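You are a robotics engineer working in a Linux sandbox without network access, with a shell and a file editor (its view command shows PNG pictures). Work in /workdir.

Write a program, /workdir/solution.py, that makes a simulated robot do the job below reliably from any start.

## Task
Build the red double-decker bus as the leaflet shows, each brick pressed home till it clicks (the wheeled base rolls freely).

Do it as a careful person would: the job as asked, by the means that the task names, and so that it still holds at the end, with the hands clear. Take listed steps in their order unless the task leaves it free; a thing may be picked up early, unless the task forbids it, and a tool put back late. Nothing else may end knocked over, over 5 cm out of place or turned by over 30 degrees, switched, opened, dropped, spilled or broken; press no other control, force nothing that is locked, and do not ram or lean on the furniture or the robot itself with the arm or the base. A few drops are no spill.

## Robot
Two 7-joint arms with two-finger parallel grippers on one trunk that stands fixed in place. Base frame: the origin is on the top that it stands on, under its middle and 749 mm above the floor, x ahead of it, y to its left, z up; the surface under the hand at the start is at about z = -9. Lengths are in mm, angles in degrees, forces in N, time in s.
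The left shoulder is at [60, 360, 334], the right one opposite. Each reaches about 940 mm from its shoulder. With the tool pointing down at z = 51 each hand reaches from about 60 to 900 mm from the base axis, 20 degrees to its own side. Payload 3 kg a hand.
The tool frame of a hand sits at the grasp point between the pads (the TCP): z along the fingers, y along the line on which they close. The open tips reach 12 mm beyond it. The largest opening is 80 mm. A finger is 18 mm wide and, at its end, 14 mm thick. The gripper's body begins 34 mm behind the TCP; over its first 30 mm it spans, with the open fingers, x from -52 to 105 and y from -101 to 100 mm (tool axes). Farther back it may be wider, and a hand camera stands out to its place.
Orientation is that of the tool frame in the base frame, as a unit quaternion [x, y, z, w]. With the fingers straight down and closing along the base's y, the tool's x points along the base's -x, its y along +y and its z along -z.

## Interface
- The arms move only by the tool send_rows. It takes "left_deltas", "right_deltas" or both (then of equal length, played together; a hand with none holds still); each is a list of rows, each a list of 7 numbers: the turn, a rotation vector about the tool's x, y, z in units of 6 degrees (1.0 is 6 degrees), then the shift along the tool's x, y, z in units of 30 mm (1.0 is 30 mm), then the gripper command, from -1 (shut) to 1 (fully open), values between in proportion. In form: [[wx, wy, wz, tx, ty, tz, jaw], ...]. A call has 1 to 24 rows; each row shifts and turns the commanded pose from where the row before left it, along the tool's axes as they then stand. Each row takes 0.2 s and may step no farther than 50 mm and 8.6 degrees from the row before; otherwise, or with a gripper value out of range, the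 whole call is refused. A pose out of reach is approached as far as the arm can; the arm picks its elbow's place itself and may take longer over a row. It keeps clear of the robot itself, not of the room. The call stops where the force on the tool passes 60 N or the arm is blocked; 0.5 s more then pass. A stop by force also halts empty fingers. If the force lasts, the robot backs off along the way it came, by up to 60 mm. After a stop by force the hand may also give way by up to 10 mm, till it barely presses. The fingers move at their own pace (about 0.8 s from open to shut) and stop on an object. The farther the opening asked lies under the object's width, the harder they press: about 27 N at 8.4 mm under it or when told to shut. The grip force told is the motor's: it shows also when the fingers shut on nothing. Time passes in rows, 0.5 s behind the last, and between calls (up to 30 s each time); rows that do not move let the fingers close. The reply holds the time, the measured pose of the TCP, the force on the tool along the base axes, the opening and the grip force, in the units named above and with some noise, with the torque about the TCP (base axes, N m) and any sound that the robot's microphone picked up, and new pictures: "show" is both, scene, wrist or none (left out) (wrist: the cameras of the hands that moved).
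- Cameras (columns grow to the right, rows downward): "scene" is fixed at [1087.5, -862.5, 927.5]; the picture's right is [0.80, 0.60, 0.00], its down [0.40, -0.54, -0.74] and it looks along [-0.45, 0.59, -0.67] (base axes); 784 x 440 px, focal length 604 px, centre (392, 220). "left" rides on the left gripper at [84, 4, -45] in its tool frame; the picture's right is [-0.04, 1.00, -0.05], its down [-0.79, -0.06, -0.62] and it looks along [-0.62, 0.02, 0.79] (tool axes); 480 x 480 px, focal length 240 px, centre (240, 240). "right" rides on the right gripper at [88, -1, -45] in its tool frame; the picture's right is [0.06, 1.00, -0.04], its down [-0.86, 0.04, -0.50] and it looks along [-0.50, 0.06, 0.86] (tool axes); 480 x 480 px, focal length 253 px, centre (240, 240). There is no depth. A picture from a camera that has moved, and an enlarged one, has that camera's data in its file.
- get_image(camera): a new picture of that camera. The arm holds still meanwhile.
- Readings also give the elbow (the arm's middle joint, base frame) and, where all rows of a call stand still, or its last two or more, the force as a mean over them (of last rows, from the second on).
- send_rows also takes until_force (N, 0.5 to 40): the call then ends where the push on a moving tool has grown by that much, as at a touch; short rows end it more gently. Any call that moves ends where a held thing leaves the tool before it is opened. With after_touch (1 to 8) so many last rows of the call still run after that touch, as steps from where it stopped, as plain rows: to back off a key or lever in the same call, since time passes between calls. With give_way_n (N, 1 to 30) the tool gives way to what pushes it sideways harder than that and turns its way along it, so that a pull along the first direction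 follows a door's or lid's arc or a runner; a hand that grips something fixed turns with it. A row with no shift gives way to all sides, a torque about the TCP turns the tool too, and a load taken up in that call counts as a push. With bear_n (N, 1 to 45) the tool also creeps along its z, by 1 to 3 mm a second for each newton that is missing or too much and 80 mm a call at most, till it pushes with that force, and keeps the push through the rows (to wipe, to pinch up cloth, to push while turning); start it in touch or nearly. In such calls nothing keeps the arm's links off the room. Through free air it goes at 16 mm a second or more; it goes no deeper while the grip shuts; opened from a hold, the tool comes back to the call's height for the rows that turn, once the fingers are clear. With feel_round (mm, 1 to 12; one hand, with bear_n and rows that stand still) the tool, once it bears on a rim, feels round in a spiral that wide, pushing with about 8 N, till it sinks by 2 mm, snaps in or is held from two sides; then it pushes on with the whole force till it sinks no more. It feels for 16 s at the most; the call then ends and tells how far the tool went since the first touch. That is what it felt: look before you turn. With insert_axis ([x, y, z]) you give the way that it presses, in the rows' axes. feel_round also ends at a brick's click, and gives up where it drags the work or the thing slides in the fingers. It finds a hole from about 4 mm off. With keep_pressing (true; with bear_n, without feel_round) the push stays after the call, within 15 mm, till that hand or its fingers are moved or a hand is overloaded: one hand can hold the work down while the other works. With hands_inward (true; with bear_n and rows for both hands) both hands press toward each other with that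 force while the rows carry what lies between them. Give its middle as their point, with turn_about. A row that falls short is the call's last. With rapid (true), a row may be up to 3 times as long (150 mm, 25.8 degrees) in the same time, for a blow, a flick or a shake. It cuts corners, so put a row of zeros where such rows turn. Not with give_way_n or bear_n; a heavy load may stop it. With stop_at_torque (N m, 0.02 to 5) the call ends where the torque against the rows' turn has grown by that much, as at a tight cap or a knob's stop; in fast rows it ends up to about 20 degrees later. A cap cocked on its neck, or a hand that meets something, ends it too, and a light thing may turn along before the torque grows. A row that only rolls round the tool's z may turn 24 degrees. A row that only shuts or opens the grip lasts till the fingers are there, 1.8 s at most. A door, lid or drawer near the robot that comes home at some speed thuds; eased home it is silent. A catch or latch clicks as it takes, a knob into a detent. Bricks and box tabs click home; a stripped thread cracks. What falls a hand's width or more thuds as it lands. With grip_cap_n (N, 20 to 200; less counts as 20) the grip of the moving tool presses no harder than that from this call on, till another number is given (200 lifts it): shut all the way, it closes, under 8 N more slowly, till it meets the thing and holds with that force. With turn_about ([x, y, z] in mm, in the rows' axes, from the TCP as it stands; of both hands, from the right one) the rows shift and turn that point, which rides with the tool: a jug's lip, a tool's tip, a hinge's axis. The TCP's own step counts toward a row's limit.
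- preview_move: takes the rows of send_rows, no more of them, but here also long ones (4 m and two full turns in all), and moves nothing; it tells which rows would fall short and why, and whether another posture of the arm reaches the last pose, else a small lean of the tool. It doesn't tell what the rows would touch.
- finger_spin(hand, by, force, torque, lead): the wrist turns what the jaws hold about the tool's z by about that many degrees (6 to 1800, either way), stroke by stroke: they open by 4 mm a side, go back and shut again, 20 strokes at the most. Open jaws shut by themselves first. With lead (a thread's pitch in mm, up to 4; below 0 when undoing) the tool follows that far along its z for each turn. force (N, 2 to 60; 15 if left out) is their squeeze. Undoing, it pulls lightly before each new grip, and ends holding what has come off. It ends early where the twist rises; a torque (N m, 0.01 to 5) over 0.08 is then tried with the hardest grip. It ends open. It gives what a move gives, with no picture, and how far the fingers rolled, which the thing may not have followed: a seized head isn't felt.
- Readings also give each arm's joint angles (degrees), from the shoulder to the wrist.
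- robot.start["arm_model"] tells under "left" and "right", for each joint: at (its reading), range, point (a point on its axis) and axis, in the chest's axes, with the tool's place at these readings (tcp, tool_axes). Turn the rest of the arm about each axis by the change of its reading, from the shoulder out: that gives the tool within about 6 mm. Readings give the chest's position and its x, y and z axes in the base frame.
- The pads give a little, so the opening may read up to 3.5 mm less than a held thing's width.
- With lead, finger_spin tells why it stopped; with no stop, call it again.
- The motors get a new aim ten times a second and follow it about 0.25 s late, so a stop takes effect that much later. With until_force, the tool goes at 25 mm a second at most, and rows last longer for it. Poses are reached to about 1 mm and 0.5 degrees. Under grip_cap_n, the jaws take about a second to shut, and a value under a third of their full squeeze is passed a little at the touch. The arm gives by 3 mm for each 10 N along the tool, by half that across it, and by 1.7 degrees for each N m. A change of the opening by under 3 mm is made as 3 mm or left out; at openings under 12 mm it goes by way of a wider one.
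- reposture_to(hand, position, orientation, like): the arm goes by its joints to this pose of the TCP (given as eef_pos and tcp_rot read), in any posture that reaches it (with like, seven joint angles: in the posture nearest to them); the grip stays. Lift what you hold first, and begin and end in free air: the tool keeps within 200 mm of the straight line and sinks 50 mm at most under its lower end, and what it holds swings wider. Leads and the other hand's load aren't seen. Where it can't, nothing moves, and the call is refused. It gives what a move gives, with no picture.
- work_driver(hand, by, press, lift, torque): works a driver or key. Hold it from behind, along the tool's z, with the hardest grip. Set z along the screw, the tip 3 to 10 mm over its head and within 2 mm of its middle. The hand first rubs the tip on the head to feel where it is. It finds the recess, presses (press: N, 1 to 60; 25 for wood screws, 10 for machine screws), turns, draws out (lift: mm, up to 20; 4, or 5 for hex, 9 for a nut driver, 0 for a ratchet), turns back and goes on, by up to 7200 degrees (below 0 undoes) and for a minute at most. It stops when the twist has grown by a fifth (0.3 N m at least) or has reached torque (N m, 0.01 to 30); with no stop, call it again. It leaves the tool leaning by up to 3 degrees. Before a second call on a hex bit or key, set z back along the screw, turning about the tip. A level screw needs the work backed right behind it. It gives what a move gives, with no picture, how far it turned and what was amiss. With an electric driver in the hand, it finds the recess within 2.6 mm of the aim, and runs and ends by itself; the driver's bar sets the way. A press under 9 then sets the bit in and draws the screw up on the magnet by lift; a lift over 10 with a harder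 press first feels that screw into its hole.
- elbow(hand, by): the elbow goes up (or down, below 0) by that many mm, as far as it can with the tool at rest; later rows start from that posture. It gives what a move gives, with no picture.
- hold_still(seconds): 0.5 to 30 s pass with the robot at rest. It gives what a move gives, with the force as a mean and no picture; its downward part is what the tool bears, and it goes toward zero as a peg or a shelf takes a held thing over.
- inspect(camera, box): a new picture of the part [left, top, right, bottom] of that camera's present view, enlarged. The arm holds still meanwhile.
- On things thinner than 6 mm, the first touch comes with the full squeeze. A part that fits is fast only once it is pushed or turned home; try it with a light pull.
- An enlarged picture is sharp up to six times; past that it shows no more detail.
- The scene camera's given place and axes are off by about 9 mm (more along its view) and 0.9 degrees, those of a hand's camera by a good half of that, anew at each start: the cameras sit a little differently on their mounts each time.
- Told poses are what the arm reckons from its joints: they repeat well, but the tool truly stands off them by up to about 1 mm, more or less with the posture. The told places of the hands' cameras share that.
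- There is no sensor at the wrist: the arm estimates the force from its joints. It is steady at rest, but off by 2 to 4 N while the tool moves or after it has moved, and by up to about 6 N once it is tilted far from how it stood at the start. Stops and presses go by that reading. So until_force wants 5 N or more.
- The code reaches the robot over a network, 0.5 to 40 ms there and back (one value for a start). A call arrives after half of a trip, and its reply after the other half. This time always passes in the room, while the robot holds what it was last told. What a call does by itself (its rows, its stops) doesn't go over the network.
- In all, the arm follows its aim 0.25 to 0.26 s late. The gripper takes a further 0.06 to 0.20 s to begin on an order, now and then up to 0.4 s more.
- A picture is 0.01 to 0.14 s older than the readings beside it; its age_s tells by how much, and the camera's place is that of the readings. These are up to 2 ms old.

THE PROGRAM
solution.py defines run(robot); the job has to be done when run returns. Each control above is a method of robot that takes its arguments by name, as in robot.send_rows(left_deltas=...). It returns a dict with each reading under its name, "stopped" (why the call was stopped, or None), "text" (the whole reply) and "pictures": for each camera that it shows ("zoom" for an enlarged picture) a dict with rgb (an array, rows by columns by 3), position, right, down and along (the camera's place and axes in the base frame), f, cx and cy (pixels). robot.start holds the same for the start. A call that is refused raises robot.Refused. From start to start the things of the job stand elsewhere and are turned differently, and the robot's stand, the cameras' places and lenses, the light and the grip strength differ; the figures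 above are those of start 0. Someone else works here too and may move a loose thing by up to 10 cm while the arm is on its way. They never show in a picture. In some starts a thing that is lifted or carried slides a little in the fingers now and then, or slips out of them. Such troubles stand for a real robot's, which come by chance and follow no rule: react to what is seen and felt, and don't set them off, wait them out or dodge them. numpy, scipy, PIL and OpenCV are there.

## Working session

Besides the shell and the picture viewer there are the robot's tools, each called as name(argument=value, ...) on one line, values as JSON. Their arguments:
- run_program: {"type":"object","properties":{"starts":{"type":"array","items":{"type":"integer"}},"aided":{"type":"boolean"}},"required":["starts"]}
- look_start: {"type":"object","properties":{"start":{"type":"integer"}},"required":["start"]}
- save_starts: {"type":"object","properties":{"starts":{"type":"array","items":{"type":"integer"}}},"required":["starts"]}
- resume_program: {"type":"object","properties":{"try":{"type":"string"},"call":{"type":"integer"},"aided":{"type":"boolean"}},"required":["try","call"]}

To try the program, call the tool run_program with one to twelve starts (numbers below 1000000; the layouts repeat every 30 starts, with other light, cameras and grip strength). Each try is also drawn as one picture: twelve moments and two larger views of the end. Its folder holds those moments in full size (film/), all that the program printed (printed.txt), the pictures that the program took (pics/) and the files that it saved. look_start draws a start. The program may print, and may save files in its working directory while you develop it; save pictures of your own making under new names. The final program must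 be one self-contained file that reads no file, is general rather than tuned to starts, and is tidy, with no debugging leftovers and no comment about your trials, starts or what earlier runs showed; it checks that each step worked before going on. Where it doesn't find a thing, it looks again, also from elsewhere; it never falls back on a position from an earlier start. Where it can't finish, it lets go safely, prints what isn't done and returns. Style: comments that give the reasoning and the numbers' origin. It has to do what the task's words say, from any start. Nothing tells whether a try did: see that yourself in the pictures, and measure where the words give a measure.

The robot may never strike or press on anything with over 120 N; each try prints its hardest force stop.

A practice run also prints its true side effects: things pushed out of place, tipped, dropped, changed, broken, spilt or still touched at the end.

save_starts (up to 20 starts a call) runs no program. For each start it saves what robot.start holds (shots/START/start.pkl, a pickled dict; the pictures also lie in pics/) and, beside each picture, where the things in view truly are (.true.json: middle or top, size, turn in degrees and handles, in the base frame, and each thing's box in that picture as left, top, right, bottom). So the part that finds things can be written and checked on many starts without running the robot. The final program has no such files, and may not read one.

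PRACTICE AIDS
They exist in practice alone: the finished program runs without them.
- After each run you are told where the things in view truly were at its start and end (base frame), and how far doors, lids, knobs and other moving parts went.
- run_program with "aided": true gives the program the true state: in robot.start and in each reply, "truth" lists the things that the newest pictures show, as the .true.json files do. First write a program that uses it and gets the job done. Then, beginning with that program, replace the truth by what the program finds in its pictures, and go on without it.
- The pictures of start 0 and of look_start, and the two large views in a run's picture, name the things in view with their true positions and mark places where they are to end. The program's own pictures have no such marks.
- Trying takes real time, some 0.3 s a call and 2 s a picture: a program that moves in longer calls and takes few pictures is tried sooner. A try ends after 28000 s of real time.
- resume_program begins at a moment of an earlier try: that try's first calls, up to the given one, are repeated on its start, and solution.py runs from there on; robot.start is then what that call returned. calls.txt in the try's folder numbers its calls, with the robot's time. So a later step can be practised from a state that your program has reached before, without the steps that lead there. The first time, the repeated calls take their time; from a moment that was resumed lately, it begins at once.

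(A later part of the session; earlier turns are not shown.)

```bash
cd /workdir/dev; cat src/c_find.py src/d_hand.py
```

```text
# ---------------------------------------------------------------- finding things
MAT_WEAVE = np.array([316.0, 676.0])
MAT_RIM, MAT_THICKNESS = 12.0, 9.0
BOARD_WIDTH, BOARD_HEIGHT, BOARD_LEAN = 420.0, 300.0, 30.0


def find_outline(views, weights, contrast, points, inward, centre, spread):
    """Finds a large, level-standing outline across which a mix of log colours (weights) drops.

    Searches x, y, heading and size. Comparing at several distances from the outline
    lets the search home in from far off. Returns its pose, size factor and mark (0 to 1)."""
    images = []
    for view in views:
        image = cv2.GaussianBlur(np.log(view.rgb + np.float32(10)) @ np.float32(weights), (0, 0), 0.8)
        image[[0, -1]] = image[:, [0, -1]] = np.nan
        for box in view.blockers:
            cv2.fillConvexPoly(image, cv2.convexHull(view.project(box.corners()).astype(np.int32)), np.nan)
        images.append(image)
    pairs = np.vstack([points + side * step * inward for side in (1, -1) for step in (1, 3, 7, 14, 28)])
    best = np.array([[centre[0], centre[1], 0.0, 1.0]])
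    for stage in range(11):
        count = 5000 if stage < 2 else 600
        tries = np.vstack([best, best[RANDOM.integers(len(best), size=count)]
                           + RANDOM.normal(size=(count, 4)) * spread * (1 if stage == 0 else 0.25 * 0.6 ** stage)])
        tries[:, 3] = np.clip(tries[:, 3], 0.9, 1.1)
        flat = (tries[:, :1] + 1j * tries[:, 1:2]
                + tries[:, 3:] * np.exp(1j * np.radians(tries[:, 2:3])) * (pairs[:, 0] + 1j * pairs[:, 1]))
        world = np.dstack([flat.real, flat.imag, np.broadcast_to(pairs[:, 2] + centre[2], flat.shape)])
        marks, counted = 0, 0
        for view, image in zip(views, images):
            inner, outer = np.hsplit(sample(image, np.clip(view.project(world), 0, view.size - 1)), 2)
            marks = marks + np.nansum(np.tanh((inner - outer) / contrast), axis=1)
            counted = counted + np.isfinite(inner - outer).sum(axis=1)
        order = np.argsort(-marks)[:max(5, 30 - 5 * stage)]
        best = tries[order]
    x, y, yaw, size = best[0]
    return frame([x, y, centre[2]], turn(0, 0, yaw)), size, marks[order[0]] / max(1, counted[order[0]])


def find_mat(views, level):
    """The mat as a box whose pose lies on its top; its weave is darker than its rim and the table."""
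    run = np.linspace(-0.92, 0.92, 18)
    sides = [(np.insert([along], axis, sign), np.insert([0.0], axis, -sign))
             for axis in (0, 1) for sign in (-1, 1) for along in run]
    points, inward = (np.c_[np.array(column), np.zeros(len(sides))] for column in zip(*sides))
    pose, size, mark = find_outline(views, [-0.5, -0.5, 0], 0.3, points * np.r_[MAT_WEAVE / 2, 0], inward,
                                    [540, -50, level], [50, 170, 11, 0.04])
    half = MAT_WEAVE / 2 * size + MAT_RIM
    return Box(pose, np.r_[-half, -MAT_THICKNESS], np.r_[half, 0]), mark


def find_board(views, mat):
    """The leaflet's board as a box; it stands behind the mat, and is bluer than the wooden table."""
    lean = turn(0, -BOARD_LEAN, 0)
    foot = [([0, y, 0], [0, 0, 1]) for y in np.linspace(-0.47, 0.47, 24) * BOARD_WIDTH]
    flanks = [([0, sign * BOARD_WIDTH / 2, z], [0, -sign, 0]) for sign in (-1, 1) for z in range(10, 110, 12)]
    points, inward = (np.array(column) @ lean.T for column in zip(*foot, *flanks))
    behind = place(mat.pose, [mat.low[0] - 55, 0, -MAT_THICKNESS])
    pose, size, mark = find_outline(views, [-0.5, -0.5, 1.3], 0.15, points, inward, behind, [30, 90, 11, 0.04])
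    half = BOARD_WIDTH / 2 * size
    return Box(pose @ frame(axes=lean), np.array([-40, -half, -10]), np.array([0, half, BOARD_HEIGHT * size])), mark


# Parts that can be told apart by their form alone.
FORMS = (RED2, RED4, WHITE3, WHITE4, RED5)
SURVEY_MARGIN = 140.0


def candidates(view, mat, forms):
    """Rough places of parts that lie studs up: rows of mark, index in forms, x, y and heading.

    The picture is redrawn as a plan, in which each stud is a ring. A part is a grid of
    rings within a rectangle; that pattern is slid over the plan at every fifth degree."""
    level, fine, coarse = mat.pose[2, 3], 2 / 3, 2.0
    low = mat.corners().min(axis=0)[:2] - SURVEY_MARGIN
    high = mat.corners().max(axis=0)[:2] + SURVEY_MARGIN
    count = np.ceil((high - low) / coarse).astype(int)
    x, y = np.meshgrid(*(low[k] + (np.arange(3 * count[k]) - 1) * fine for k in (0, 1)))
    plan = sample(view.rgb, view.project(np.dstack([x, y, np.full_like(x, level + BRICK)])))
    x, y = np.meshgrid(*[np.arange(-8, 9) * fine] * 2)
    band = (np.hypot(x, y) > HOLE_RADIUS - 1) & (np.hypot(x, y) < STUD_RADIUS + 0.5)
    ring = doubled(unit(np.dstack([x, y]))) * band[..., None] / band.sum()
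    field = edge_field(plan, 0.9)
    rings = sum(cv2.filter2D(field[..., k], -1, ring[..., k]) for k in (0, 1))
    rings = cv2.dilate(rings, cv2.getStructuringElement(cv2.MORPH_ELLIPSE, (5, 5)))[1::3, 1::3].copy()
    lines = cv2.resize(edge_field(plan, 1.8), tuple(count), interpolation=cv2.INTER_AREA)

    rows = []
    for yaw in range(0, 180, 5):
        axes = turn(0, 0, yaw)[:2, :2]
        corners = np.array(list(product(*zip(low, high)))) @ axes
        origin, size = axes @ corners.min(axis=0), tuple((np.ptp(corners, axis=0) / coarse).astype(int))

        def turned(image, height):
            # A plan at another height is the same plan, scaled about the spot below the camera.
            gain = (view.eye[2] - level - BRICK) / (view.eye[2] - level - height)
            shift = (view.eye[:2] + gain * (origin - view.eye[:2]) - low) / coarse
            return cv2.warpAffine(image, np.c_[gain * axes, shift], size,
                                  flags=cv2.INTER_LINEAR | cv2.WARP_INVERSE_MAP)

        crosswise = lines @ np.float32(doubled(axes[:, 0]))
        maps = {height: (turned(rings, height + STUD_HEIGHT), turned(crosswise, height))
                for height in (PLATE, BRICK, DECK)}
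        for index, kind in enumerate(forms):
            studs, ends, spans = [], [], []
            for number in (kind.studs, 2):
                cells = np.arange(8 * number + 1)
                studs.append((cells % 8 == 4) / number)
                ends.append((cells % (8 * number) == 0) / 2)
                spans.append(np.ones(len(cells)) / len(cells))
            ring_map, line_map = maps[kind.height]
            marks = (cv2.sepFilter2D(ring_map, -1, *studs)
                     + 0.25 * cv2.sepFilter2D(line_map, -1, ends[0], spans[1])
                     - 0.35 * cv2.sepFilter2D(line_map, -1, spans[0], ends[1]))
            for row, column in np.argwhere((marks > 0.33) & (marks == cv2.dilate(marks, np.ones((5, 5))))):
                rows.append((marks[row, column], index, *(origin + axes @ [column, row] * coarse), yaw))
    return np.array(sorted(rows, reverse=True)).reshape(-1, 5)


@dataclass(eq=False)
class Thing:
    """A loose part, or the bus as far as it is built."""
    shape: tuple
    pose: np.ndarray

    @property
    def kind(self):
        return self.shape[0].kind

    @property
    def foot(self):
        return self.pose[:3, 3]

    def at(self, pose):
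        return Thing(self.shape, pose)

    def hull(self):
        half = np.array([self.kind.length, TRACK if self.kind == BASE else WIDTH]) / 2
        return Box(self.pose, np.r_[-half, 0], np.r_[half, crown_of(self.shape)[2, 3] + STUD_HEIGHT])

    def body(self):
        """The hull without the wheels."""
        return self.hull().grown([0, (WIDTH - TRACK) / 2 * (self.kind == BASE), 0])

    def boxes(self):
        """The room that it takes up. For the bus: its whole layers, the newest one, and the pairs of wheels."""
        if self.kind != BASE:
            return [self.hull()]
        (_, low, high), newest, floor = self.hull(), self.shape[-1], DECK - DECK_THICKNESS
        spans = (([low[0], -WIDTH / 2, floor], [high[0], WIDTH / 2, max(newest.z, DECK) + STUD_HEIGHT]),
                 ([low[0], -WIDTH / 2, floor], newest.body()[1] + STUD_HEIGHT * UP),
                 (low, [low[0] + WHEEL, high[1], WHEEL]), ([high[0] - WHEEL, *low[1:]], [*high[:2], WHEEL]))
        return [Box(self.pose, np.array(first), np.array(last)) for first, last in spans]

    def summit(self):
        """The point above its middle, at the height of its highest corner."""
        corners = self.hull().corners()
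        return np.r_[corners.mean(axis=0)[:2], corners[:, 2].max()]


class Match(NamedTuple):
    pose: np.ndarray
    covariance: np.ndarray
    mark: float       # how well the picture shows the shape there, from 0 to 1
    evidence: float   # grows with the length of the edges that are borne out

    @property
    def good(self):
        # A true match scores 0.6 to 0.95, a chance likeness under 0.5.
        return self.mark > 0.52


def match(view, thing, spread, doubt, crowd=500):
    """Finds the thing near its supposed pose: searched within spread, then fitted within doubt."""
    shape, missed = thing.shape, Match(thing.pose, np.eye(6), 0.0, 0.0)
    view = view.cropped(thing.hull().corners(), 8 + 3 * max(spread[:3]))
    if view is None:
        return missed
    pose, covariance = refine([view], shape, search([view], shape, thing.pose, spread, crowd), thing.pose, doubt)
    edges, marks = agreement(view, shape, pose)
    if len(marks) < 120:
        return missed
    # Where the picture is burnt out, a missing edge says little.
    brightest = sample(view.rgb, drawn(view, edges, pose)[0][None])[0].min(axis=1)
    weights = np.where((brightest > 243) & (marks < 0.3) & (edges.sort != BODY_EDGE), 0.1, 1.0)
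    return Match(pose, covariance, np.average(marks, weights=weights), (marks - 0.35) @ weights)


def best_of(matches):
    return max(matches, key=lambda found: found.evidence)


def locate(view, thing, spread, doubt, crowd=2000):
    """Like match, for a wide search. Studs look alike, so places one stud further on are tried too."""
    best = match(view, thing, spread, doubt, crowd)
    for _ in range(BASE.studs):
        nearby = np.minimum(spread, [1, 1, 1, 2, 2, 1])
        other = best_of(match(view, thing.at(best.pose @ frame(PITCH * step)), nearby, doubt, 100)
                        for step in np.vstack([np.eye(3)[:2], -np.eye(3)[:2]]))
        if other.evidence <= best.evidence:
            break
        best = other
    return best


def tint(views, points):
    """Redness and yellowness (log colour ratios) of the points, over the views that show them."""
    tints = []
    for view in views:
        pixels = view.project(points)
        shown = view.shows(pixels)
        for box in view.blockers:
            shown &= ~box.hides(points, view.eye)
        tints.append(-np.diff(np.log(sample(view.rgb, pixels[None])[0][shown] + 10.0), axis=1))
    return np.median(np.vstack(tints + [np.zeros((1, 2))]), axis=0)


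def coloured(form, redness, yellowness):
    """The kind with this form and tint, if there is one.

    The tint is taken against the brown mat's, which cancels a colour cast. Redness is then
    above 0.4 for red parts and below -0.1 for blue, black and white ones."""
    if yellowness > 0.3:
        kinds = [YELLOW2]
    elif redness > 0.12:
        kinds = [RED2, RED4, RED5]
    else:
        kinds = [BLACK2, BLUE4, WHITE3, WHITE4, BASE]
    return next((kind for kind in kinds if (kind.studs, kind.height) == (form.studs, form.height)), None)


def recognise(sharp, wide, mat, forms):
    """The parts that lie studs up, clearest first, from enlarged (sharp) and plain (wide) views."""
    rows = []
    for number, view in enumerate(sharp):
        rough = candidates(view, mat, forms)
        for box in view.blockers:
            rough = rough[~box.hides(np.c_[rough[:, 2:4], np.full(len(rough), mat.pose[2, 3] + 12)], view.eye)]
        rows.append(np.c_[rough, np.full(len(rough), number)])
    rows = np.vstack(rows)
    rows = rows[np.argsort(-rows[:, 0])]
    mat_tint = tint(wide, mat.grown([-20, -20, 0]).grid(25))
    things, misses = [], 0
    while len(rows) and misses < 12:
        # Of all forms that may cover the best spot left, the one with the most evidence wins.
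        offset = ((rows[0, 2:4] - rows[:, 2:4]) @ [1, 1j]) * np.exp(-1j * np.radians(rows[:, 4]))
        lengths = np.array([form.length for form in forms])[rows[:, 1].astype(int)]
        rivals = rows[(abs(offset.real) < lengths / 2) & (abs(offset.imag) < 14)]
        results = []
        for _, index, x, y, yaw, number in rivals[np.unique(rivals[:, 1], return_index=True)[1]]:
            thing = Thing((Block(forms[int(index)]),), frame([x, y, mat.pose[2, 3]], turn(0, 0, yaw)))
            # A part may hang over the mat's edge or lie beside it.
            sunk = MAT_THICKNESS / 2 * (inset(mat, thing.foot) < 15)
            thing.pose[2, 3] -= sunk
            doubt = [9, 9, 1 + sunk, 20, 20, 9]
            fits = [match(sharp[int(number)], thing, [1.5 + sunk / 3, 1.5 + sunk / 3, 0, 9, 9, 3], doubt, 300)]
            thing.pose = fits[0].pose
            fits += [match(view, thing, [1.5 + sunk / 3, 1.5 + sunk / 3, 0, 3, 3, 1], doubt, 100)
                     for view in sharp if view is not sharp[int(number)]]
            thing.pose = best_of(fits).pose
            colour = tint(wide, thing.body().grown([-5, -5, -4]).grid(4)) - mat_tint
            kind = coloured(thing.kind, *colour)
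            apart = clearance(frame()[None], [thing.body()], [other.body() for other in things] + sharp[0].blockers)[0]
            if kind and best_of(fits).good and apart > -4 and tilt_of(thing.pose) < 35:
                results.append((sum(max(0, fit.evidence) for fit in fits), Thing((Block(kind),), thing.pose)))
                results[-1][1].info = (colour.round(2), [round(float(f.mark), 2) for f in fits])  #DEV
        if not results:
            misses += 1
            rows = rows[abs(offset) > 12]
            continue
        things.append(max(results, key=lambda result: result[0])[1])
        things[-1].info += (sorted(int(r[0]) for r in results)[-2:],)  #DEV
        spots = np.c_[rows[:, 2:4], np.full(len(rows), mat.pose[2, 3])]
        rows = rows[(inset(things[-1].body(), spots) < -10) & (abs(offset) > 6)]
    return things

# ---------------------------------------------------------------- the hands
DOWN = np.diag([-1.0, 1.0, -1.0])
TIP = 12.5             # the fingertips reach this far beyond the TCP
FULL_OPENING = 80.0
# From shoulder to wrist the arm's model gives 205 mm when folded and 720 mm when stretched.
FOLDED, STRETCHED = 213.0, 708.0
WRIST_BACK, WRIST_ASIDE = 207.0, 88.0   # from the TCP to the wrist, by the same model
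# The last joint turns 164 degrees either way; the rest is left for the elbow's swing.
ROLL_RANGE = 148.0
ZOOM = 4


class Setback(Exception):
    """A step went wrong in a way that a fresh look and another try may mend."""


def view_of(picture):
    axes = Rotation.from_matrix(np.c_[picture["right"], picture["down"], picture["along"]]).as_matrix()
    return View(np.asarray(picture["rgb"]), frame(picture["position"], axes),
                picture["f"], (picture["cx"], picture["cy"]))


def pointing_down(position, yaw, lean=0.0):
    """A tool pose. At yaw 0 the camera is on the robot's side; lean turns its view further down."""
    return frame(position, turn(0, 0, yaw) @ turn(0, lean, 0) @ DOWN)


def raised(pose, height):
    return frame(height * UP) @ pose


def fingers(opening):
    """Both fingers in the tool's frame: the tips, and the shanks that slant outward above them."""
    sections = (([-9.5, opening / 2, -9], [9.5, opening / 2 + 14, TIP]),
                ([-10.5, opening / 2 + 2, -18], [10.5, opening / 2 + 20, -9]),
                ([-10.5, opening / 2 + 2, -34], [10.5, opening / 2 + 28, -18]))
    return [Box(frame(axes=turn(0, 0, yaw)), np.array(low), np.array(high))
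            for low, high in sections for yaw in (0, 180)]


class Hand:
    """One arm with its gripper and camera."""

    def __init__(self, robot, side):
        self.robot, self.side, self.reply = robot, side, robot.start
        self.shoulder = np.add(robot.start["chest position"], robot.start["arm_model"][side]["point"][0])
        self.outward = np.sign(self.shoulder[1])
        self.opening = FULL_OPENING   # as asked
        self.load = None              # the held thing, with its pose in the tool's frame
        self.lens = view_of(robot.start["pictures"][side])
        self.told_mount = inverse(self.pose) @ self.lens.camera
        self.mount = self.told_mount  # the camera in the tool's frame
        self.calibrated = False
        self.aim = self.pose          # where the motors are taken to aim; rows count from there
        self.gain = 0.35
        self.bus_level = None         # the height at which this hand last saw the bus stand

    def reading(self, name):
        return np.array(self.reply[f"{self.side}_{name}"], float)

    @property
    def pose(self):
        return frame(self.reading("eef_pos"), Rotation.from_quat(self.reading("tcp_rot")).as_matrix())

    def body(self):
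        """The hand behind the fingers, in the tool's frame: gripper, plug, camera and wrist."""
        camera = self.mount[:3, 3]
        spans = (([-33, -102, -110], [33, 102, -34]), ([-53, -30, -110], [0, 30, -34]),
                 (camera + [-60, -28, -60], camera + [28, 28, 16]), ([-75, -75, -260], [75, 75, -105]))
        return [Box(frame(), np.array(low), np.array(high)) for low, high in spans]

    def roll(self, poses):
        """For each tool pose: about how far the last joint stands from the middle of its range."""
        bearing = heading((poses[:, :3, 3] - self.shoulder).T)
        return wrap(heading(poses[:, :3, 1].T) - 90 - bearing + 45 * self.outward)

    def wrists(self, poses):
        """For each tool pose: the frame of the wrist, with x away from the shoulder and z as the tool's."""
        along = poses[:, :3, 2]
        behind = poses[:, :3, 3] - WRIST_BACK * along
        across = unit(np.cross(along, behind - self.shoulder))
        wrists = poses.copy()
        wrists[:, :3, 0], wrists[:, :3, 1] = np.cross(across, along), across
        wrists[:, :3, 3] = behind - WRIST_ASIDE * wrists[:, :3, 0]
        return wrists

    def reaches(self, poses, spare=0.0):
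        """For each tool pose: do the joints allow it, and the way straight up from it?"""
        wrist = self.wrists(poses)[:, :3, 3] - self.shoulder
        # The wrist bends far enough to point the fingers back at the shoulder, but only some
        # 25 degrees away from it. Pointing them sideways uses up part of the last joint's range.
        away = unit(wrist * [1, 1, 0])
        forward, sideways = (away * poses[:, :3, 2]).sum(axis=1), abs(np.cross(away, poses[:, :3, 2])[:, 2])
        return ((np.linalg.norm(wrist[:, :2], axis=1) > FOLDED + spare) & (np.linalg.norm(wrist, axis=1) < STRETCHED - spare)
                & (forward < 0.45) & (sideways < 0.7) & (abs(self.roll(poses)) < ROLL_RANGE - 60 * sideways))

    def follow(self, poses, pace=45.0, rest=1, **options):
        """Moves through the poses at pace mm a row, then rests for some rows. Returns why it stopped, if it did."""
        rows = []
        for goal in poses:
            step = twist_between(self.aim, goal)
            count = int(max(np.linalg.norm(step[:3]) / pace, np.linalg.norm(step[3:]) / 8.4)) + 1
            rows += [np.r_[step[3:] / 6, step[:3] @ turn(*step[3:] * k / count) / 30] / count for k in range(count)]
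            self.aim = goal
        rows = [[*map(float, row), float(2 * self.opening / FULL_OPENING - 1)] for row in rows + [np.zeros(6)] * rest]
        try:
            for first in range(0, len(rows), 24):
                self.reply = self.robot.send_rows(**{f"{self.side}_deltas": rows[first:first + 24]}, **options)
                if self.reply.get('heard'): note('      heard', self.reply['heard'], self.reply['time'])  #DEV
                if self.load and self.reading("opening") < PLATE / 2:
                    kind, self.load = self.load.kind, None
                    note('      SLIP', self.reply['time'], self.reading('eef_pos'))  #DEV
                    raise Setback(f"the {kind} slipped out of the fingers")
                if self.reply["stopped"]:
                    note('      stopped', self.reply['time'], self.reply['stopped'][:110], self.reading('eef_pos'), self.reading('wrist_force'), self.reading('opening'))  #DEV
                    return self.reply["stopped"]
            return None
        finally:
            # A small miss is mostly chance, and only a share of it is mended by the next move.
            miss = twist_between(self.aim, self.pose)
            chance = not self.reply["stopped"] and np.linalg.norm(miss) < 2
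            self.aim = twisted(self.aim, miss * (self.gain if chance else 1))

    def straighten(self):
        """Swings the elbow back above the line from shoulder to wrist, while the tool stays put.

        Left to itself the elbow wanders sideways from move to move, towards the furniture.
        It comes back in steps of 25 degrees, on which the tool strays by less than 10 mm."""
        pose, joints = self.aim, self.reading("joint angles")
        upright = joints * [0, np.cos(np.radians(joints[2])), 0, 1, 0, 1, 0]
        upright[0] = -self.outward * heading(self.wrists(pose[None])[0, :3, 3] - self.shoulder)
        upright[6] = self.outward * self.roll(pose[None])[0] - 45
        steps = int((abs(joints[2]) + 12) // 25)
        for step in range(1, steps + 1):
            try:
                self.reply = self.robot.reposture_to(
                    hand=self.side, position=pose[:3, 3].tolist(),
                    orientation=Rotation.from_matrix(pose[:3, :3]).as_quat().tolist(),
                    like=(joints + (upright - joints) * step / steps).tolist())
            except self.robot.Refused:
                note('   straighten refused', traceback.format_exc()[-200:])  #DEV
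                return
        if steps: note('   straighten', joints.round(), self.reading('joint angles').round(), twist_between(pose, self.pose))  #DEV

    def set_opening(self, opening):
        self.opening = min(opening, FULL_OPENING)
        self.follow([], rest=2)

    def corrected(self, told):
        """A view of this hand's camera with the calibrated mount in place of the told one."""
        tool = told.camera @ inverse(self.told_mount)
        return View(told.rgb, tool @ self.mount, told.f, told.centre, told.blockers)

    def picture(self, box=None):
        """A new picture, or an enlarged part of it, with the camera's pose as told."""
        if box is None:
            view = view_of(self.robot.get_image(camera=self.side)["pictures"][self.side])
        else:
            view = view_of(self.robot.inspect(camera=self.side, box=[int(edge) for edge in box])["pictures"]["zoom"])
        tool = view.camera @ inverse(self.told_mount)
        view.blockers = [Box(tool @ box.pose, box.low, box.high).grown(1) for box in fingers(self.reading("opening"))]
        return view

    def pixels_of(self, points):
        """Where the points fall in a plain picture taken from here, drawn in to its border."""
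        view = View(self.lens.rgb, self.pose @ self.mount, self.lens.f, self.lens.centre)
        return np.clip(view.project(points), 0, view.size - 1).astype(int)

    def look(self, box):
        """A view that is enlarged as far as still shows the box; beyond six times nothing is gained."""
        pixels = self.pixels_of(box.corners())
        side = int(max(np.ptp(pixels, axis=0).max(), self.lens.size[0] / 6))
        corner = np.clip((pixels.min(axis=0) + pixels.max(axis=0) - side) // 2, 0, self.lens.size - side)
        return self.corrected(self.picture([*corner, *(corner + side)]))

    def panorama(self, box):
        """A plain picture, and a large one in which the box is covered with enlarged tiles; both as told."""
        wide = self.picture()
        large = cv2.resize(wide.rgb, None, fx=ZOOM, fy=ZOOM, interpolation=cv2.INTER_CUBIC)
        pixels, size = self.pixels_of(box.grid(20)), wide.size[0]
        side = size // ZOOM
        first = np.minimum(pixels.min(axis=0), size - (np.ptp(pixels, axis=0) // side + 1) * side)
        for corner in np.unique(first + (pixels - first) // side * side, axis=0):
            left, top = ZOOM * corner
            tile = self.picture([*corner, *(corner + side)])
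            large[top:top + size, left:left + size] = cv2.resize(tile.rgb, (size, size))
        return wide, View(large, wide.camera, ZOOM * wide.f, ZOOM * wide.centre, wide.blockers)
```

```bash
cd /workdir/dev; cat src/e_table.py
```

```text
# ---------------------------------------------------------------- planning
LOOSE_HEIGHT = BRICK + STUD_HEIGHT
SOLE_GAP = 1.2         # between the fingertips and the ground when they grip a plate
FINGER_PLAY = 4.5      # between each open finger and the part


class Grip(NamedTuple):
    pose: np.ndarray   # of the tool
    yaw: float         # 0 or 180: across the thing's width; 90 or 270: by its ends
    span: float        # the thing's size between the fingers
    opening: float
    cost: float


def levelled(pose, level):
    return frame([*pose[:2, 3], level], turn(0, 0, heading(pose[:, 0])))


def resting(thing):
    """The thing as a box that stands on whichever face is lowest: the pose of that face, and its size."""
    pose, low, high = thing.body()
    quarters = ((0, 0, 0), (90, 0, 0), (-90, 0, 0), (0, 90, 0), (0, -90, 0), (180, 0, 0))
    axes = max((turn(*quarter) for quarter in quarters), key=lambda axes: pose[2, :3] @ axes[:, 2])
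    size = abs((high - low) @ axes)
    return pose @ frame((low + high) / 2, axes) @ frame(-size[2] / 2 * UP), size


def release(hand, load):
    """How to let go of the load: its pose relative to the one in which it is to lie, and how bad that is.

    The hand's bulk may keep it from laying a part flat. The part is then set on an edge and
    topples the rest of the way: onto its underside if that can be had, or else onto its side."""
    hinge, tilts = np.round(load.pose[1, :3]), np.arange(-130, 131, 2)
    extent = WIDTH if hinge[0] else load.kind.length
    axes = Rotation.from_rotvec(tilts[:, None] * hinge, degrees=True).as_matrix()
    bulk = [box.grown(6) for box in hand.body()] + fingers(WIDTH)
    sole = (load.at(frame()).hull().corners() @ axes[:, 2].T).min(axis=0)
    lowest = (place(inverse(load.pose), np.vstack([box.corners() for box in bulk])) @ axes[:, 2].T).min(axis=0)
    fall = np.maximum(0, sole - lowest)
    poised = np.degrees(np.arctan2(extent, load.kind.height + 2))
    costs = abs(tilts) + 1.5 * fall + 100 * np.digitize(abs(tilts) + 6, [poised, 180 - poised])
    best = costs.argmin()
    edge = np.sign(tilts[best]) * extent / 2 * np.cross(hinge, UP)
    return frame([*(edge - axes[best] @ edge)[:2], fall[best] - sole[best]], axes[best]), costs[best]


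class Table:
    """What is known to be where, and the room that this leaves the hands."""

    def __init__(self, hands, mat):
        self.hands, self.mat = hands, mat
        self.board = self.bus = self.carried = None
        self.parts = []

    @property
    def level(self):
        return self.mat.pose[2, 3]

    def ground(self, points):
        return self.level - MAT_THICKNESS * (inset(self.mat, points) < -1)

    def bed_of(self, thing):
        """The height of the mat or the table if the thing lies flat on it, else None."""
        for level in (self.level, self.level - MAT_THICKNESS):
            if tilt_of(thing.pose) < 4 and abs(thing.foot[2] - level) < MAT_THICKNESS / 2:
                return level
        return None

    def shift_heights(self, rise):
        """Heights as an arm reckons them differ by a millimetre or two between arms and places."""
        self.mat.pose[2, 3] += rise
        for thing in [self.bus, *self.parts]:
            thing.pose = raised(thing.pose, rise)

    def boxes(self, *left_out):
        return [box for thing in [self.bus, *self.parts] if thing not in (None, self.carried, *left_out) for box in thing.boxes()]

    def room_at_board(self, hand, poses):
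        if self.board is None:
            return np.full(len(poses), np.inf)
        wrist = Box(frame(), np.array([-60, -90, -60]), np.array([60, 90, 45]))
        return np.minimum(clearance(poses, hand.body() + fingers(hand.opening), [self.board]),
                          clearance(hand.wrists(poses), [wrist], [self.board]) + 15)

    def admits(self, hand, poses, opening, obstacles, spare=0.0):
        """For each tool pose: can the hand be there, with spare mm more than the least margins?"""
        free = hand.reaches(poses, spare)
        poses = poses[free]
        lowest = np.vstack([box.corners() for box in hand.body()]) @ poses[:, 2, :3].T + poses[:, 2, 3]
        free[free] = ((clearance(poses, fingers(opening), obstacles) > 1 + spare / 2)
                      & (clearance(poses, hand.body(), obstacles) > 4 + spare)
                      & (self.room_at_board(hand, poses) > 8 + spare) & (lowest.min(axis=0) > self.level + 4))
        return free

    def grips(self, thing, plain):
        """Ways to take the thing, best first. Plain ones are upright and across its width, as building needs."""
        if plain and self.bed_of(thing) is None:
            return []
        kind, (sole, size) = thing.kind, resting(thing)
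        askew, tumbled = tilt_of(sole) > 4, sole[:3, 2] @ thing.pose[:3, 2] < 0.5
        tilt = unit(np.cross(UP, sole[:3, 2])) * tilt_of(sole)
        top = size[2] - STUD_HEIGHT * (not tumbled)
        # The fingers reach down as far as leaves the gripper's body above the bus, and on a
        # loose part stay above its underside, so that they never bear on the layer below.
        # A tumbled part is taken by its top, which leaves the hand the most room to lean.
        tips = top - 9 if tumbled else {DECK: max(DECK - 10, top - 35), BRICK: 6.5, PLATE: SOLE_GAP}[kind.height]
        found = []
        for yaw, offset, lean, share, play in product(
                (0, 180) if plain and kind.studs > 2 else (0, 90, 180, 270),
                (0, -6, 6) if plain else (0, -6, 6, -12, 12, -20, 20, -28, 28),
                (0,) if plain else (0, 15, -15, 25, -22, 38),
                (0, 0.25, 0.5, 0.75, 1) if askew else (0,), (FINGER_PLAY, 2.5)):
            span, extent = size[:2] if yaw % 180 else size[1::-1]
            pose = sole @ frame(axes=turn(0, 0, yaw)) @ pointing_down([offset, 0, tips], 0, lean)
            across = pose[:3, 1]
            if span + 2 * play > FULL_OPENING or abs(offset) > extent / 2 - 3 or abs(across @ thing.pose[:3, 2]) > 0.5:
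                continue
            pose = frame(pose[:3, 3], turn(*(share - 1) * tilt) @ pose[:3, :3]) @ frame(-TIP * UP)
            soles = place(pose, [[x, side * (span / 2 + y), TIP] for x in (-9, 0, 9)
                                 for side in (-1, 1) for y in (0, play, 7 + play, 14 + play)])
            pose = raised(pose, max(0, (self.ground(soles) + SOLE_GAP - soles[:, 2]).max()))
            pads = place(inverse(sole) @ pose, [[[x, side * span / 2, TIP] for x in (-3, 3)] for side in (-1, 1)])
            purchase = min(5, top - pads[..., 2].min(axis=1).max())
            skew = np.degrees(np.arccos(min(1, across @ pose[:3, 1])))
            if purchase > 2 and skew < 15:
                cost = abs(offset) / 8 + abs(lean) / 8 + skew / 4 - purchase - play / 2
                if askew or tumbled:
                    cost += release(self.hands[0], thing.at(inverse(pose) @ thing.pose))[1] / 4
                found.append(Grip(pose, yaw, span, span + 2 * play, cost))
        return sorted(found, key=lambda grip: grip.cost)

    def takes(self, thing, plain, hands, obstacles=None, spare=0.0):
        """The (hand, grip) pairs for which there is room, best first."""
        grips = self.grips(thing, plain)
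        obstacles = [box for box in (self.boxes(thing) if obstacles is None else obstacles)
                     if inset(box, thing.foot) > -170]
        found = []
        for hand, opening in product(hands, {grip.opening for grip in grips}):
            alike = [grip for grip in grips if grip.opening == opening]
            poses = np.array([grip.pose for grip in alike])
            effort = abs(hand.roll(poses)) / 200 + np.linalg.norm(thing.foot - hand.shoulder) / 100
            found += [(grip.cost + extra, hand, grip) for grip, extra, free
                      in zip(alike, effort, self.admits(hand, poses, opening, obstacles, spare)) if free]
        return [entry[1:] for entry in sorted(found, key=lambda entry: entry[0])]

    def spots(self, step, yaws):
        """Level poses all over the mat."""
        top = Box(self.mat.pose, self.mat.low * [1, 1, 0], self.mat.high)
        turns = [turn(0, 0, heading(self.mat.pose[:, 0]) + yaw) for yaw in yaws]
        return np.array([frame(point, axes) for point in top.grid(step) for axes in turns])

    def margin_on_mat(self, shape, poses):
        corners = Thing(shape, frame()).hull().corners()
        return inset(self.mat, corners @ poses[:, :3, :3].transpose(0, 2, 1) + poses[:, None, :3, 3]).min(axis=1)

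    def suit_building(self, poses, spare):
        """For each pose of the bus: is it on the mat, clear of the leaflet and in easy reach of both hands?"""
        hands_room = Box(frame(), np.array([-185, -104, DECK + 45]), np.array([185, 104, 300]))
        fine = (self.margin_on_mat(BUS, poses) > 4 + spare) & (clearance(poses, [hands_room], [self.board]) > spare)
        for hand, end in product(self.hands, (-64, 64)):
            distance = np.linalg.norm((poses @ [end, 0, 0, 1])[:, :2] - hand.shoulder[:2], axis=1)
            fine &= (distance > 310 + spare) & (distance < 745 - spare)
        return fine

    def best_site(self, stuck):
        """Where the bus is to stand so that the fewest things must be moved, and none of the stuck ones."""
        poses = np.concatenate([[self.bus.pose], self.spots(18, range(0, 180, 15))])
        fine = self.suit_building(poses, 22)
        fine[0] = self.suit_building(poses[:1], 14)[0] and tilt_of(self.bus.pose) < 3
        poses = poses[fine]
        distance = np.linalg.norm(poses[:, :3, 3] - self.bus.foot, axis=1)
        cost = 1.2 * (distance > 0) + distance / 1000
        finished = [box.grown([8, 0, 0]) for box in Thing(BUS, frame()).boxes()]
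        for part in self.parts:
            hemmed = np.ones(len(poses), bool)
            for hand, grip in {grip.yaw: (hand, grip) for hand, grip
                               in self.takes(part, part not in stuck, self.hands, self.boxes(part, self.bus))[::-1]}.values():
                taken = [box._replace(pose=grip.pose @ box.pose) for box in hand.body() + fingers(grip.opening)]
                hemmed &= clearance(poses, finished, taken) < 9
            gap = clearance(poses, finished, part.boxes())
            cost += (hemmed & (gap < 110) | (gap < 8)) * (10 if part in stuck else 1)
        if not len(poses):
            raise Setback("there is no place on the mat where the bus can be built")
        return poses[cost.argmin()]

    def spot_for(self, hand, obstacles):
        """The nearest pose in which the held part can be put down and later be taken for building."""
        part, opening = hand.load.at(frame()), hand.reading("opening") + 2 * FINGER_PLAY
        poses = self.spots(15, range(0, 360, 15))
        distance = np.linalg.norm(poses[:, :2, 3] - hand.pose[:2, 3], axis=1)
        tools = poses @ release(hand, hand.load)[0] @ inverse(hand.load.pose)
        cost = distance + abs(hand.roll(tools) - hand.roll(hand.pose[None])) / 3
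        for spare in (14, 6):
            free = self.margin_on_mat(part.shape, poses) > spare
            free[free] = clearance(poses[free], part.boxes(), obstacles) > 12 + spare
            free[free] = self.admits(hand, tools[free], opening, self.boxes(), 3)
            plain = [poses[free] @ pointing_down((TIP + SOLE_GAP) * UP, yaw) for yaw in (0, 180)]
            free[free] = np.any([self.admits(taker, each, WIDTH + 2 * FINGER_PLAY, obstacles, spare)
                                 for taker, each in product(self.hands, plain)], axis=0)
            if free.any():
                return poses[free][cost[free].argmin()]
        raise Setback(f"there is no free place for the {part.kind}")

    def route(self, hand, goal):
        """Poses from where the hand is to the goal: straight but for the arm's own base, and as high as each spot needs."""
        ends = np.array([hand.pose, goal])
        (start, way), axes = (ends[0, :3, 3], ends[1, :3, 3] - ends[0, :3, 3]), ends[0, :3, :3]
        # The wrist turns the way round that keeps the last joint within its range.
        sweep = np.diff(hand.roll(ends) + heading((ends[:, :3, 3] - hand.shoulder).T))[0]
        lean = turn_vector((turn(0, 0, sweep) @ axes).T @ goal[:3, :3])
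        count = int(max(np.linalg.norm(way[:2]) / 30, np.linalg.norm([sweep, *lean]) / 8)) + 2
        poses = np.array([frame(start + share * way, turn(0, 0, share * sweep) @ axes @ turn(*share * lean))
                          for share in np.linspace(0, 1, count)])
        wrists = hand.wrists(poses)[:, :2, 3] - hand.shoulder[:2]
        poses[1:-1, :2, 3] += (unit(wrists) * np.maximum(0, FOLDED - np.linalg.norm(wrists, axis=1))[:, None])[1:-1]
        moving = hand.body() + fingers(max(hand.opening, hand.reading("opening")))
        if hand.load:
            moving += hand.load.boxes()
            poses[:, 2, 3] = ends[:, 2, 3].min()   # what is carried low can't fall far
        carpet = Box(frame(), np.array([0, -2000, -500]), np.array([2000, 2000, self.level + LOOSE_HEIGHT]))
        obstacles = [carpet] + [box for box in self.boxes() if box.corners()[:, 2].max() > carpet.high[2] + 2]
        tight = np.ones(count, bool)
        while tight.any():
            tight[tight] = np.minimum(clearance(poses[tight], moving, obstacles),
                                      self.room_at_board(hand, poses[tight]) - 10) < 8
            poses[tight, 2, 3] += 6
        heights = np.pad(poses[:, 2, 3], 1, "edge")
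        poses[:, 2, 3] = np.max([heights[:-2], heights[1:-1], heights[2:]], axis=0)
        return [*poses, goal]
```

```bash
cd /workdir/dev; sed -n 1,270p src/f_job.py
```

```text
# ---------------------------------------------------------------- the job
TOUCH = 7.0            # N; the force reading wanders by up to 4 N while the arm moves
HARDEST_PRESS = 48.0   # N; a push fit takes up to 42 N, and the arm stops itself at 60 N
STANDOFF = LOOSE_HEIGHT + 12


class Builder:
    def __init__(self, robot):
        self.hands = [Hand(robot, side) for side in ("left", "right")]
        # The task gives the table at about z = -9, which puts the mat's top at about 0.
        mat, _ = find_mat([view_of(picture) for picture in robot.start["pictures"].values()], 0.0)
        self.table = Table(self.hands, mat)
        self.shots = []
        self.sited = False   # whether a place for building has been chosen
        self.site = None     # that place, while the bus has yet to be brought there

    @property
    def built(self):
        """How many blocks of the bus are in place, the base included."""
        return len(self.table.bus.shape) if self.table.bus else 0

    # ------------------------------------------------------------ moving
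    def park(self, hand):
        """Takes the hand aside, out of the other one's way and out of its pictures."""
        rest = pointing_down([400, 490 * hand.outward, 380], 0)
        if np.linalg.norm(hand.pose[:3, 3] - rest[:3, 3]) > 30:
            self.travel(hand, rest, alone=True)

    def travel(self, hand, goal, alone=False):
        """Takes the hand to the goal through free air; the other one makes way first."""
        if not alone:
            self.park(next(other for other in self.hands if other is not hand))
        why = hand.follow(self.table.route(hand, goal))
        miss = twist_between(hand.pose, goal)
        if why or np.linalg.norm(miss[:3]) > 10 or np.linalg.norm(miss[3:]) > 4:
            note('   miss', miss, goal[:3, 3], hand.reading('joint angles'))  #DEV
            raise Setback(f"the {hand.side} hand didn't get where it was sent ({why or 'out of reach'})")

    def go_and_look(self, hand, goal):
        """Takes the empty hand to a viewpoint well above everything, with the arm in its upright posture."""
        if abs(hand.reading("joint angles")[2]) > 90:
            # An arm that is wound this far only unwinds calmly where its upper arm stands vertical.
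            self.travel(hand, pointing_down(hand.shoulder + [560, 0, 20], 0))
            hand.straighten()
        self.travel(hand, goal)
        hand.straighten()

    def lower(self, hand, *poses):
        """Moves slowly through the poses unless something is touched. Returns by how much it stays too high."""
        if hand.follow(poses, pace=5, rest=0, until_force=TOUCH):
            hand.follow([])
        return hand.pose[2, 3] - poses[-1][2, 3]

    # ------------------------------------------------------------ looking
    def photograph(self, stray):
        """Pictures from high above each half of the mat; stray moves the viewpoints by up to so many mm."""
        self.shots = []
        for side in (1, -1):
            spot = place(self.table.mat.pose, [20, 150 * side, 445] + RANDOM.uniform(-stray, stray, 3) * [0.5, 1, 0])
            poses = np.array([pointing_down(spot - [back, 0, 0], heading(self.table.mat.pose[:, 0]), 20)
                              for back in range(0, 300, 20)])
            hand = min(self.hands, key=lambda each: np.linalg.norm(spot - each.shoulder))
            self.go_and_look(hand, poses[hand.reaches(poses, 20).argmax()])
            self.shots.append((hand, *hand.panorama(self.table.mat.grown([45 + stray, 45 + stray, 0]))))

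    def interpret(self):
        """Finds the mat, the leaflet, the bus and the loose parts in the last photographs."""
        table = self.table
        wide, sharp = ([shot[0].corrected(shot[column]) for shot in self.shots] for column in (1, 2))
        table.mat, _ = find_mat(wide, table.level)
        m1 = _  #DEV
        table.board, _ = find_board(wide, table.mat)
        note('mat', table.mat.pose[:3, 3], heading(table.mat.pose[:, 0]), table.mat.high, m1, 'board', table.board.pose[:3, 3], heading(table.board.pose[:, 0]), _)  #DEV
        begun = table.bus is not None and len(table.bus.shape) > 1
        if begun:
            self.find_bus(sharp)
        for view in sharp:
            view.blockers += [table.board] + (table.bus.boxes() if begun else [])
        things = recognise(sharp, wide, table.mat, FORMS if begun else (BASE, *FORMS))
        for t in things: note('   ', t.kind, t.foot.round(1), round(heading(t.pose[:, 0])), 'tilt', round(tilt_of(t.pose)), t.info)  #DEV
        if not begun:
            table.bus = next((thing for thing in things if thing.kind == BASE), None)
        table.parts = []
        for thing in things:
            # The set has no spare parts, so one too many is a chance likeness.
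            if self.missing()[thing.kind]:
                bed = table.bed_of(thing)
                table.parts.append(thing if bed is None else thing.at(levelled(thing.pose, bed)))

    def find_bus(self, views):
        """Looks for the bus ever further from where it was last seen."""
        bus = self.table.bus
        for spread in (2, 10, 25, 40, 50, 50, 50, 50):
            found = best_of(locate(view, bus.at(levelled(bus.pose, self.table.level)),
                                   [spread, spread, 0, 0, 0, spread / 3], [99, 99, 1.5, 3, 3, 30], 3000) for view in views)
            if found.good:
                bus.pose = found.pose
                return
        raise Setback("the bus isn't to be seen")

    def come_above(self, hand, point, yaw):
        """Brings the point into close view, along yaw or against it where there is room for that."""
        away = unit((point - hand.shoulder) * [1, 1, 0])
        poses = np.array([pointing_down(point + height * UP, yaw + aside)
                          for height in (80, 130) for aside in (0, 180, -90, 90)]
                         + [pointing_down(point + 130 * UP + shift * away, heading(away), 20) for shift in (80, -120)])
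        order = np.argsort(np.arange(len(poses)) // 2 * 360 + abs(hand.roll(poses) - hand.roll(hand.pose[None])))
        free = self.table.admits(hand, poses[order], FULL_OPENING, [box.grown(15) for box in self.table.boxes()], 5)
        if not free.any():
            raise Setback(f"the {hand.side} hand has no room for a close look")
        self.go_and_look(hand, poses[order][free.argmax()])

    def examine(self, hand, thing, yaw):
        """Brings the thing's pose up to date from a close view, and returns that view."""
        self.come_above(hand, thing.summit(), yaw)
        view = hand.look(thing.hull().grown(14))
        found = locate(view, thing, [3, 3, 2, 4, 4, 2], [20, 20, 4, 15, 15, 20], 800)
        note('   examine', hand.side, thing.kind, 'mark', found.mark, 'change', twist_between(thing.pose, found.pose), 'z', found.pose[2, 3] - self.table.level, 'tilt', tilt_of(found.pose))  #DEV
        if not found.good:
            raise Setback(f"the {thing.kind} isn't where it was")
        thing.pose = found.pose
        return view

    def calibrate(self, hand):
        """Finds how the camera truly sits on the hand, from four views of one part that have to agree."""
        table, options = self.table, []
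        for rank, part in enumerate(table.parts):
            bearing = heading(part.foot - hand.shoulder)
            poses = np.array([pointing_down(part.foot + height * UP, bearing - hand.outward * yaw, lean)
                              for yaw, height, lean in ((40, 200, 0), (-50, 130, 0), (40, 110, 25), (130, 130, 0))])
            if inset(table.mat, part.foot) > 35 and table.admits(hand, poses, FULL_OPENING, [], 20).all():
                distance = np.linalg.norm((part.foot - hand.shoulder)[:2])
                cost = abs(distance - 560) / 30 + rank + 6 * (part.kind not in (RED4, BLUE4)) + RANDOM.uniform(0, 3)
                options.append((cost, part, poses))
        if not options:
            raise Setback(f"no part lies where the {hand.side} camera can be checked on it")
        _, part, poses = min(options, key=lambda option: option[0])
        crown, sightings = crown_of(part.shape), []

        def misfit(twists):
            mount, truth = twisted(hand.told_mount, twists[:6]), twisted(part.pose @ crown, twists[6:])
            return np.concatenate([twists[:6] / [5, 5, 5, 0.5, 0.5, 0.5]]   # the told mount's stated error
                                  + [weight @ twist_between(truth, tool @ mount @ seen) for tool, seen, weight in sightings])

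        for number, pose in enumerate(poses):
            self.go_and_look(hand, pose)
            spread = 8 if number < 2 else 3
            view = hand.look(part.hull().grown(3 * spread))
            found = locate(view, part, [spread, spread, spread / 2, 2, 2, 2], [30, 30, 15, 5, 5, 10])
            if found.mark < 0.68:
                raise Setback(f"the {part.kind} isn't clearly to be seen where it was")
            # The arm's own errors, 0.3 mm and 0.08 degrees, add to those of the fit.
            weight = np.linalg.inv(np.linalg.cholesky(found.covariance + np.diag([0.3] * 3 + [0.08] * 3) ** 2))
            sightings.append((view.camera @ inverse(hand.mount), inverse(view.camera) @ found.pose @ crown, weight))
            result = least_squares(misfit, np.zeros(12))
            hand.mount = twisted(hand.told_mount, result.x[:6])
            part.pose = twisted(part.pose @ crown, result.x[6:]) @ inverse(crown)
            note('   cal', hand.side, part.kind, found.mark, result.x[:6], abs(result.fun).max(), part.foot)  #DEV
        if abs(result.fun[6:]).max() > 4.5:
            hand.mount = hand.told_mount
            raise Setback(f"the {hand.side} camera's views of the {part.kind} disagree")
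        hand.calibrated = True
        table.mat.pose[2, 3] = part.foot[2]

    def missing(self):
        return Counter(block.kind for block in BUS[self.built:]) - Counter(part.kind for part in self.table.parts)

    def survey(self):
        """Finds everything afresh, looking from other places while something is missing."""
        for stray in (0, 60, 100):
            self.photograph(stray)
            self.interpret()
            for hand in self.hands:
                if not hand.calibrated:
                    self.calibrate(hand)
                    if all(each.calibrated for each in self.hands):
                        self.interpret()
            self.dump()  #DEV
            if not self.missing():
                return
        raise Setback("not to be seen: " + ", ".join(map(str, self.missing().elements())))

    def dump(self):  #DEV
        self.dumps = getattr(self, 'dumps', 0) + 1  #DEV
        raw = lambda t: ([(tuple(b.kind), b.x, b.z) for b in t.shape], t.pose)  #DEV
        pickle.dump(dict(mat=tuple(self.table.mat), board=tuple(self.table.board), bus=self.table.bus and raw(self.table.bus), parts=[raw(t) for t in self.table.parts], mounts=[h.mount for h in self.hands], views=[[(cv2.imencode('.png', v.rgb)[1], v.camera, v.f, v.centre, [tuple(b) for b in v.blockers]) for v in map(s[0].corrected, s[1:])] for s in self.shots]), open(f'survey{self.dumps}.pkl', 'wb'))  #DEV

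    # ------------------------------------------------------------ handling
    def pick(self, thing, plain):
        """Takes the thing up and returns the hand that holds it; None if a close look shows that there is no room."""
        table = self.table
        hand, grip = table.takes(thing, plain, self.hands)[0]
        self.examine(hand, thing, heading(-grip.pose[:, 0]))
        if table.bed_of(thing) is not None:
            pose = levelled(thing.pose, thing.foot[2])
            table.shift_heights(thing.foot[2] - table.bed_of(thing))
            thing.pose = pose
        takes = table.takes(thing, plain, [hand])
        if not takes:
            return None
        grip = takes[0][1]
        hand.opening = grip.opening
        # A last look from just above: someone may have moved the thing in the meantime.
        hover = max(thing.summit()[2], table.level + LOOSE_HEIGHT) + TIP + 10
        self.travel(hand, raised(grip.pose, hover - grip.pose[2, 3]))
        found = match(hand.look(thing.hull().grown(5)), thing, [1, 1, 0.5, 1, 1, 1], [5, 5, 1, 2, 2, 5], 200)
        change = twist_between(thing.pose, found.pose)
        note('   hover', hand.side, 'yaw', grip.yaw, 'lean', 180 - tilt_of(grip.pose), 'open', grip.opening, 'cost', grip.cost, 'mark', found.mark, change)  #DEV
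        if not found.good or abs(change[:3]).max() > 3 or abs(change[3:]).max() > 4:
            raise Setback(f"the {thing.kind} isn't where it was")
        goal = frame([*(found.pose - thing.pose)[:2, 3], 0]) @ grip.pose
        thing.pose = found.pose
        # A plate is so thin that the ground beside it has to be felt.
        probe = 4.0 * (thing.kind.height == PLATE and tilt_of(thing.pose) < 45)
        short = self.lower(hand, *(raised(goal, height) for height in np.arange(2, -probe - 1, -2))) - probe
        if short > 2:
            raise Setback(f"the fingers met something beside the {thing.kind}")
        if probe:
            hand.follow([raised(goal, max(short + SOLE_GAP, -1))])
        hand.set_opening(0)
        note('   shut short', short, 'z', hand.pose[2, 3] - table.level, 'err', hand.pose[:3, 3] - goal[:3, 3], hand.reading('opening'), hand.reading('grasp_force'), hand.reading('wrist_force'), hand.reply['time'])  #DEV
        if not -4 < hand.reading("opening") - grip.span < 3:
            raise Setback(f"the fingers didn't close on the {thing.kind}")
        # The pads have squared the thing up and centred it between them.
        pose = inverse(hand.pose) @ thing.pose
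        if thing.kind.studs == 2 and abs(pose[1, 0]) > 0.5:
            pose = twisted(pose, [0, 0, 0, 0, 0, 90])
        across = pose[:3, :3] @ np.round(pose[1, :3])
        hand.load = thing.at(frame(axes=turn(*np.degrees(np.cross(across, [0, 1, 0])))) @ pose)
        hand.load.pose[1, 3] = 0
        if thing in table.parts:
            table.parts.remove(thing)
        return hand

    def check_load(self, hand):
        """Measures how the held thing sits in the fingers."""
        load = hand.load
        view = hand.look(load.at(hand.pose @ load.pose).hull().grown(4))
        tool = view.camera @ inverse(hand.mount)
        held = load.at(tool @ load.pose)
        # The flat pads leave it free only to slide along them and to swing about the line between them.
        closing = abs(load.pose[1, :3])
        freedom = np.r_[1 - closing, closing]
        found = match(view, held, 0.4 + freedom, 0.4 + 5 * freedom, 200)
        if found.mark < 0.7:
            found = best_of([found, locate(view, held, 0.6 + 5 * freedom, 0.6 + 15 * freedom)])
        note('   load mark', found.mark, twist_between(held.pose, found.pose), 'sd', np.sqrt(np.diag(found.covariance)))  #DEV
        if not found.good:
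            raise Setback(f"the {load.kind} isn't to be seen in the fingers")
        load.pose = inverse(tool) @ found.pose

    def let_go(self, hand):
        hand.load = None
        hand.set_opening(hand.reading("opening") + 2 * FINGER_PLAY)

    def put_down(self, hand, pose):
        """Sets the held thing on the mat at the pose. Returns it, or None if it had to be left to topple there."""
        tipped = release(hand, hand.load)[0]
        goal = pose @ tipped @ inverse(hand.load.pose)
        self.travel(hand, raised(goal, LOOSE_HEIGHT + 10))
        short = self.lower(hand, raised(goal, 1), raised(goal, -0.5))
        thing = hand.load.at(levelled(hand.pose @ hand.load.pose, self.table.level))
        note('   put', thing.kind, thing.foot, heading(thing.pose[:, 0]), 'tipped', tilt_of(tipped), 'lean', 180 - tilt_of(goal), 'short', short, hand.reading('wrist_force'), hand.reading('joint angles'))  #DEV
        self.let_go(hand)
        if short > 4:
            raise Setback(f"the {thing.kind} met something as it was put down")
        return thing if tilt_of(tipped) < 15 else None

    def move_part(self, part, obstacles):
```

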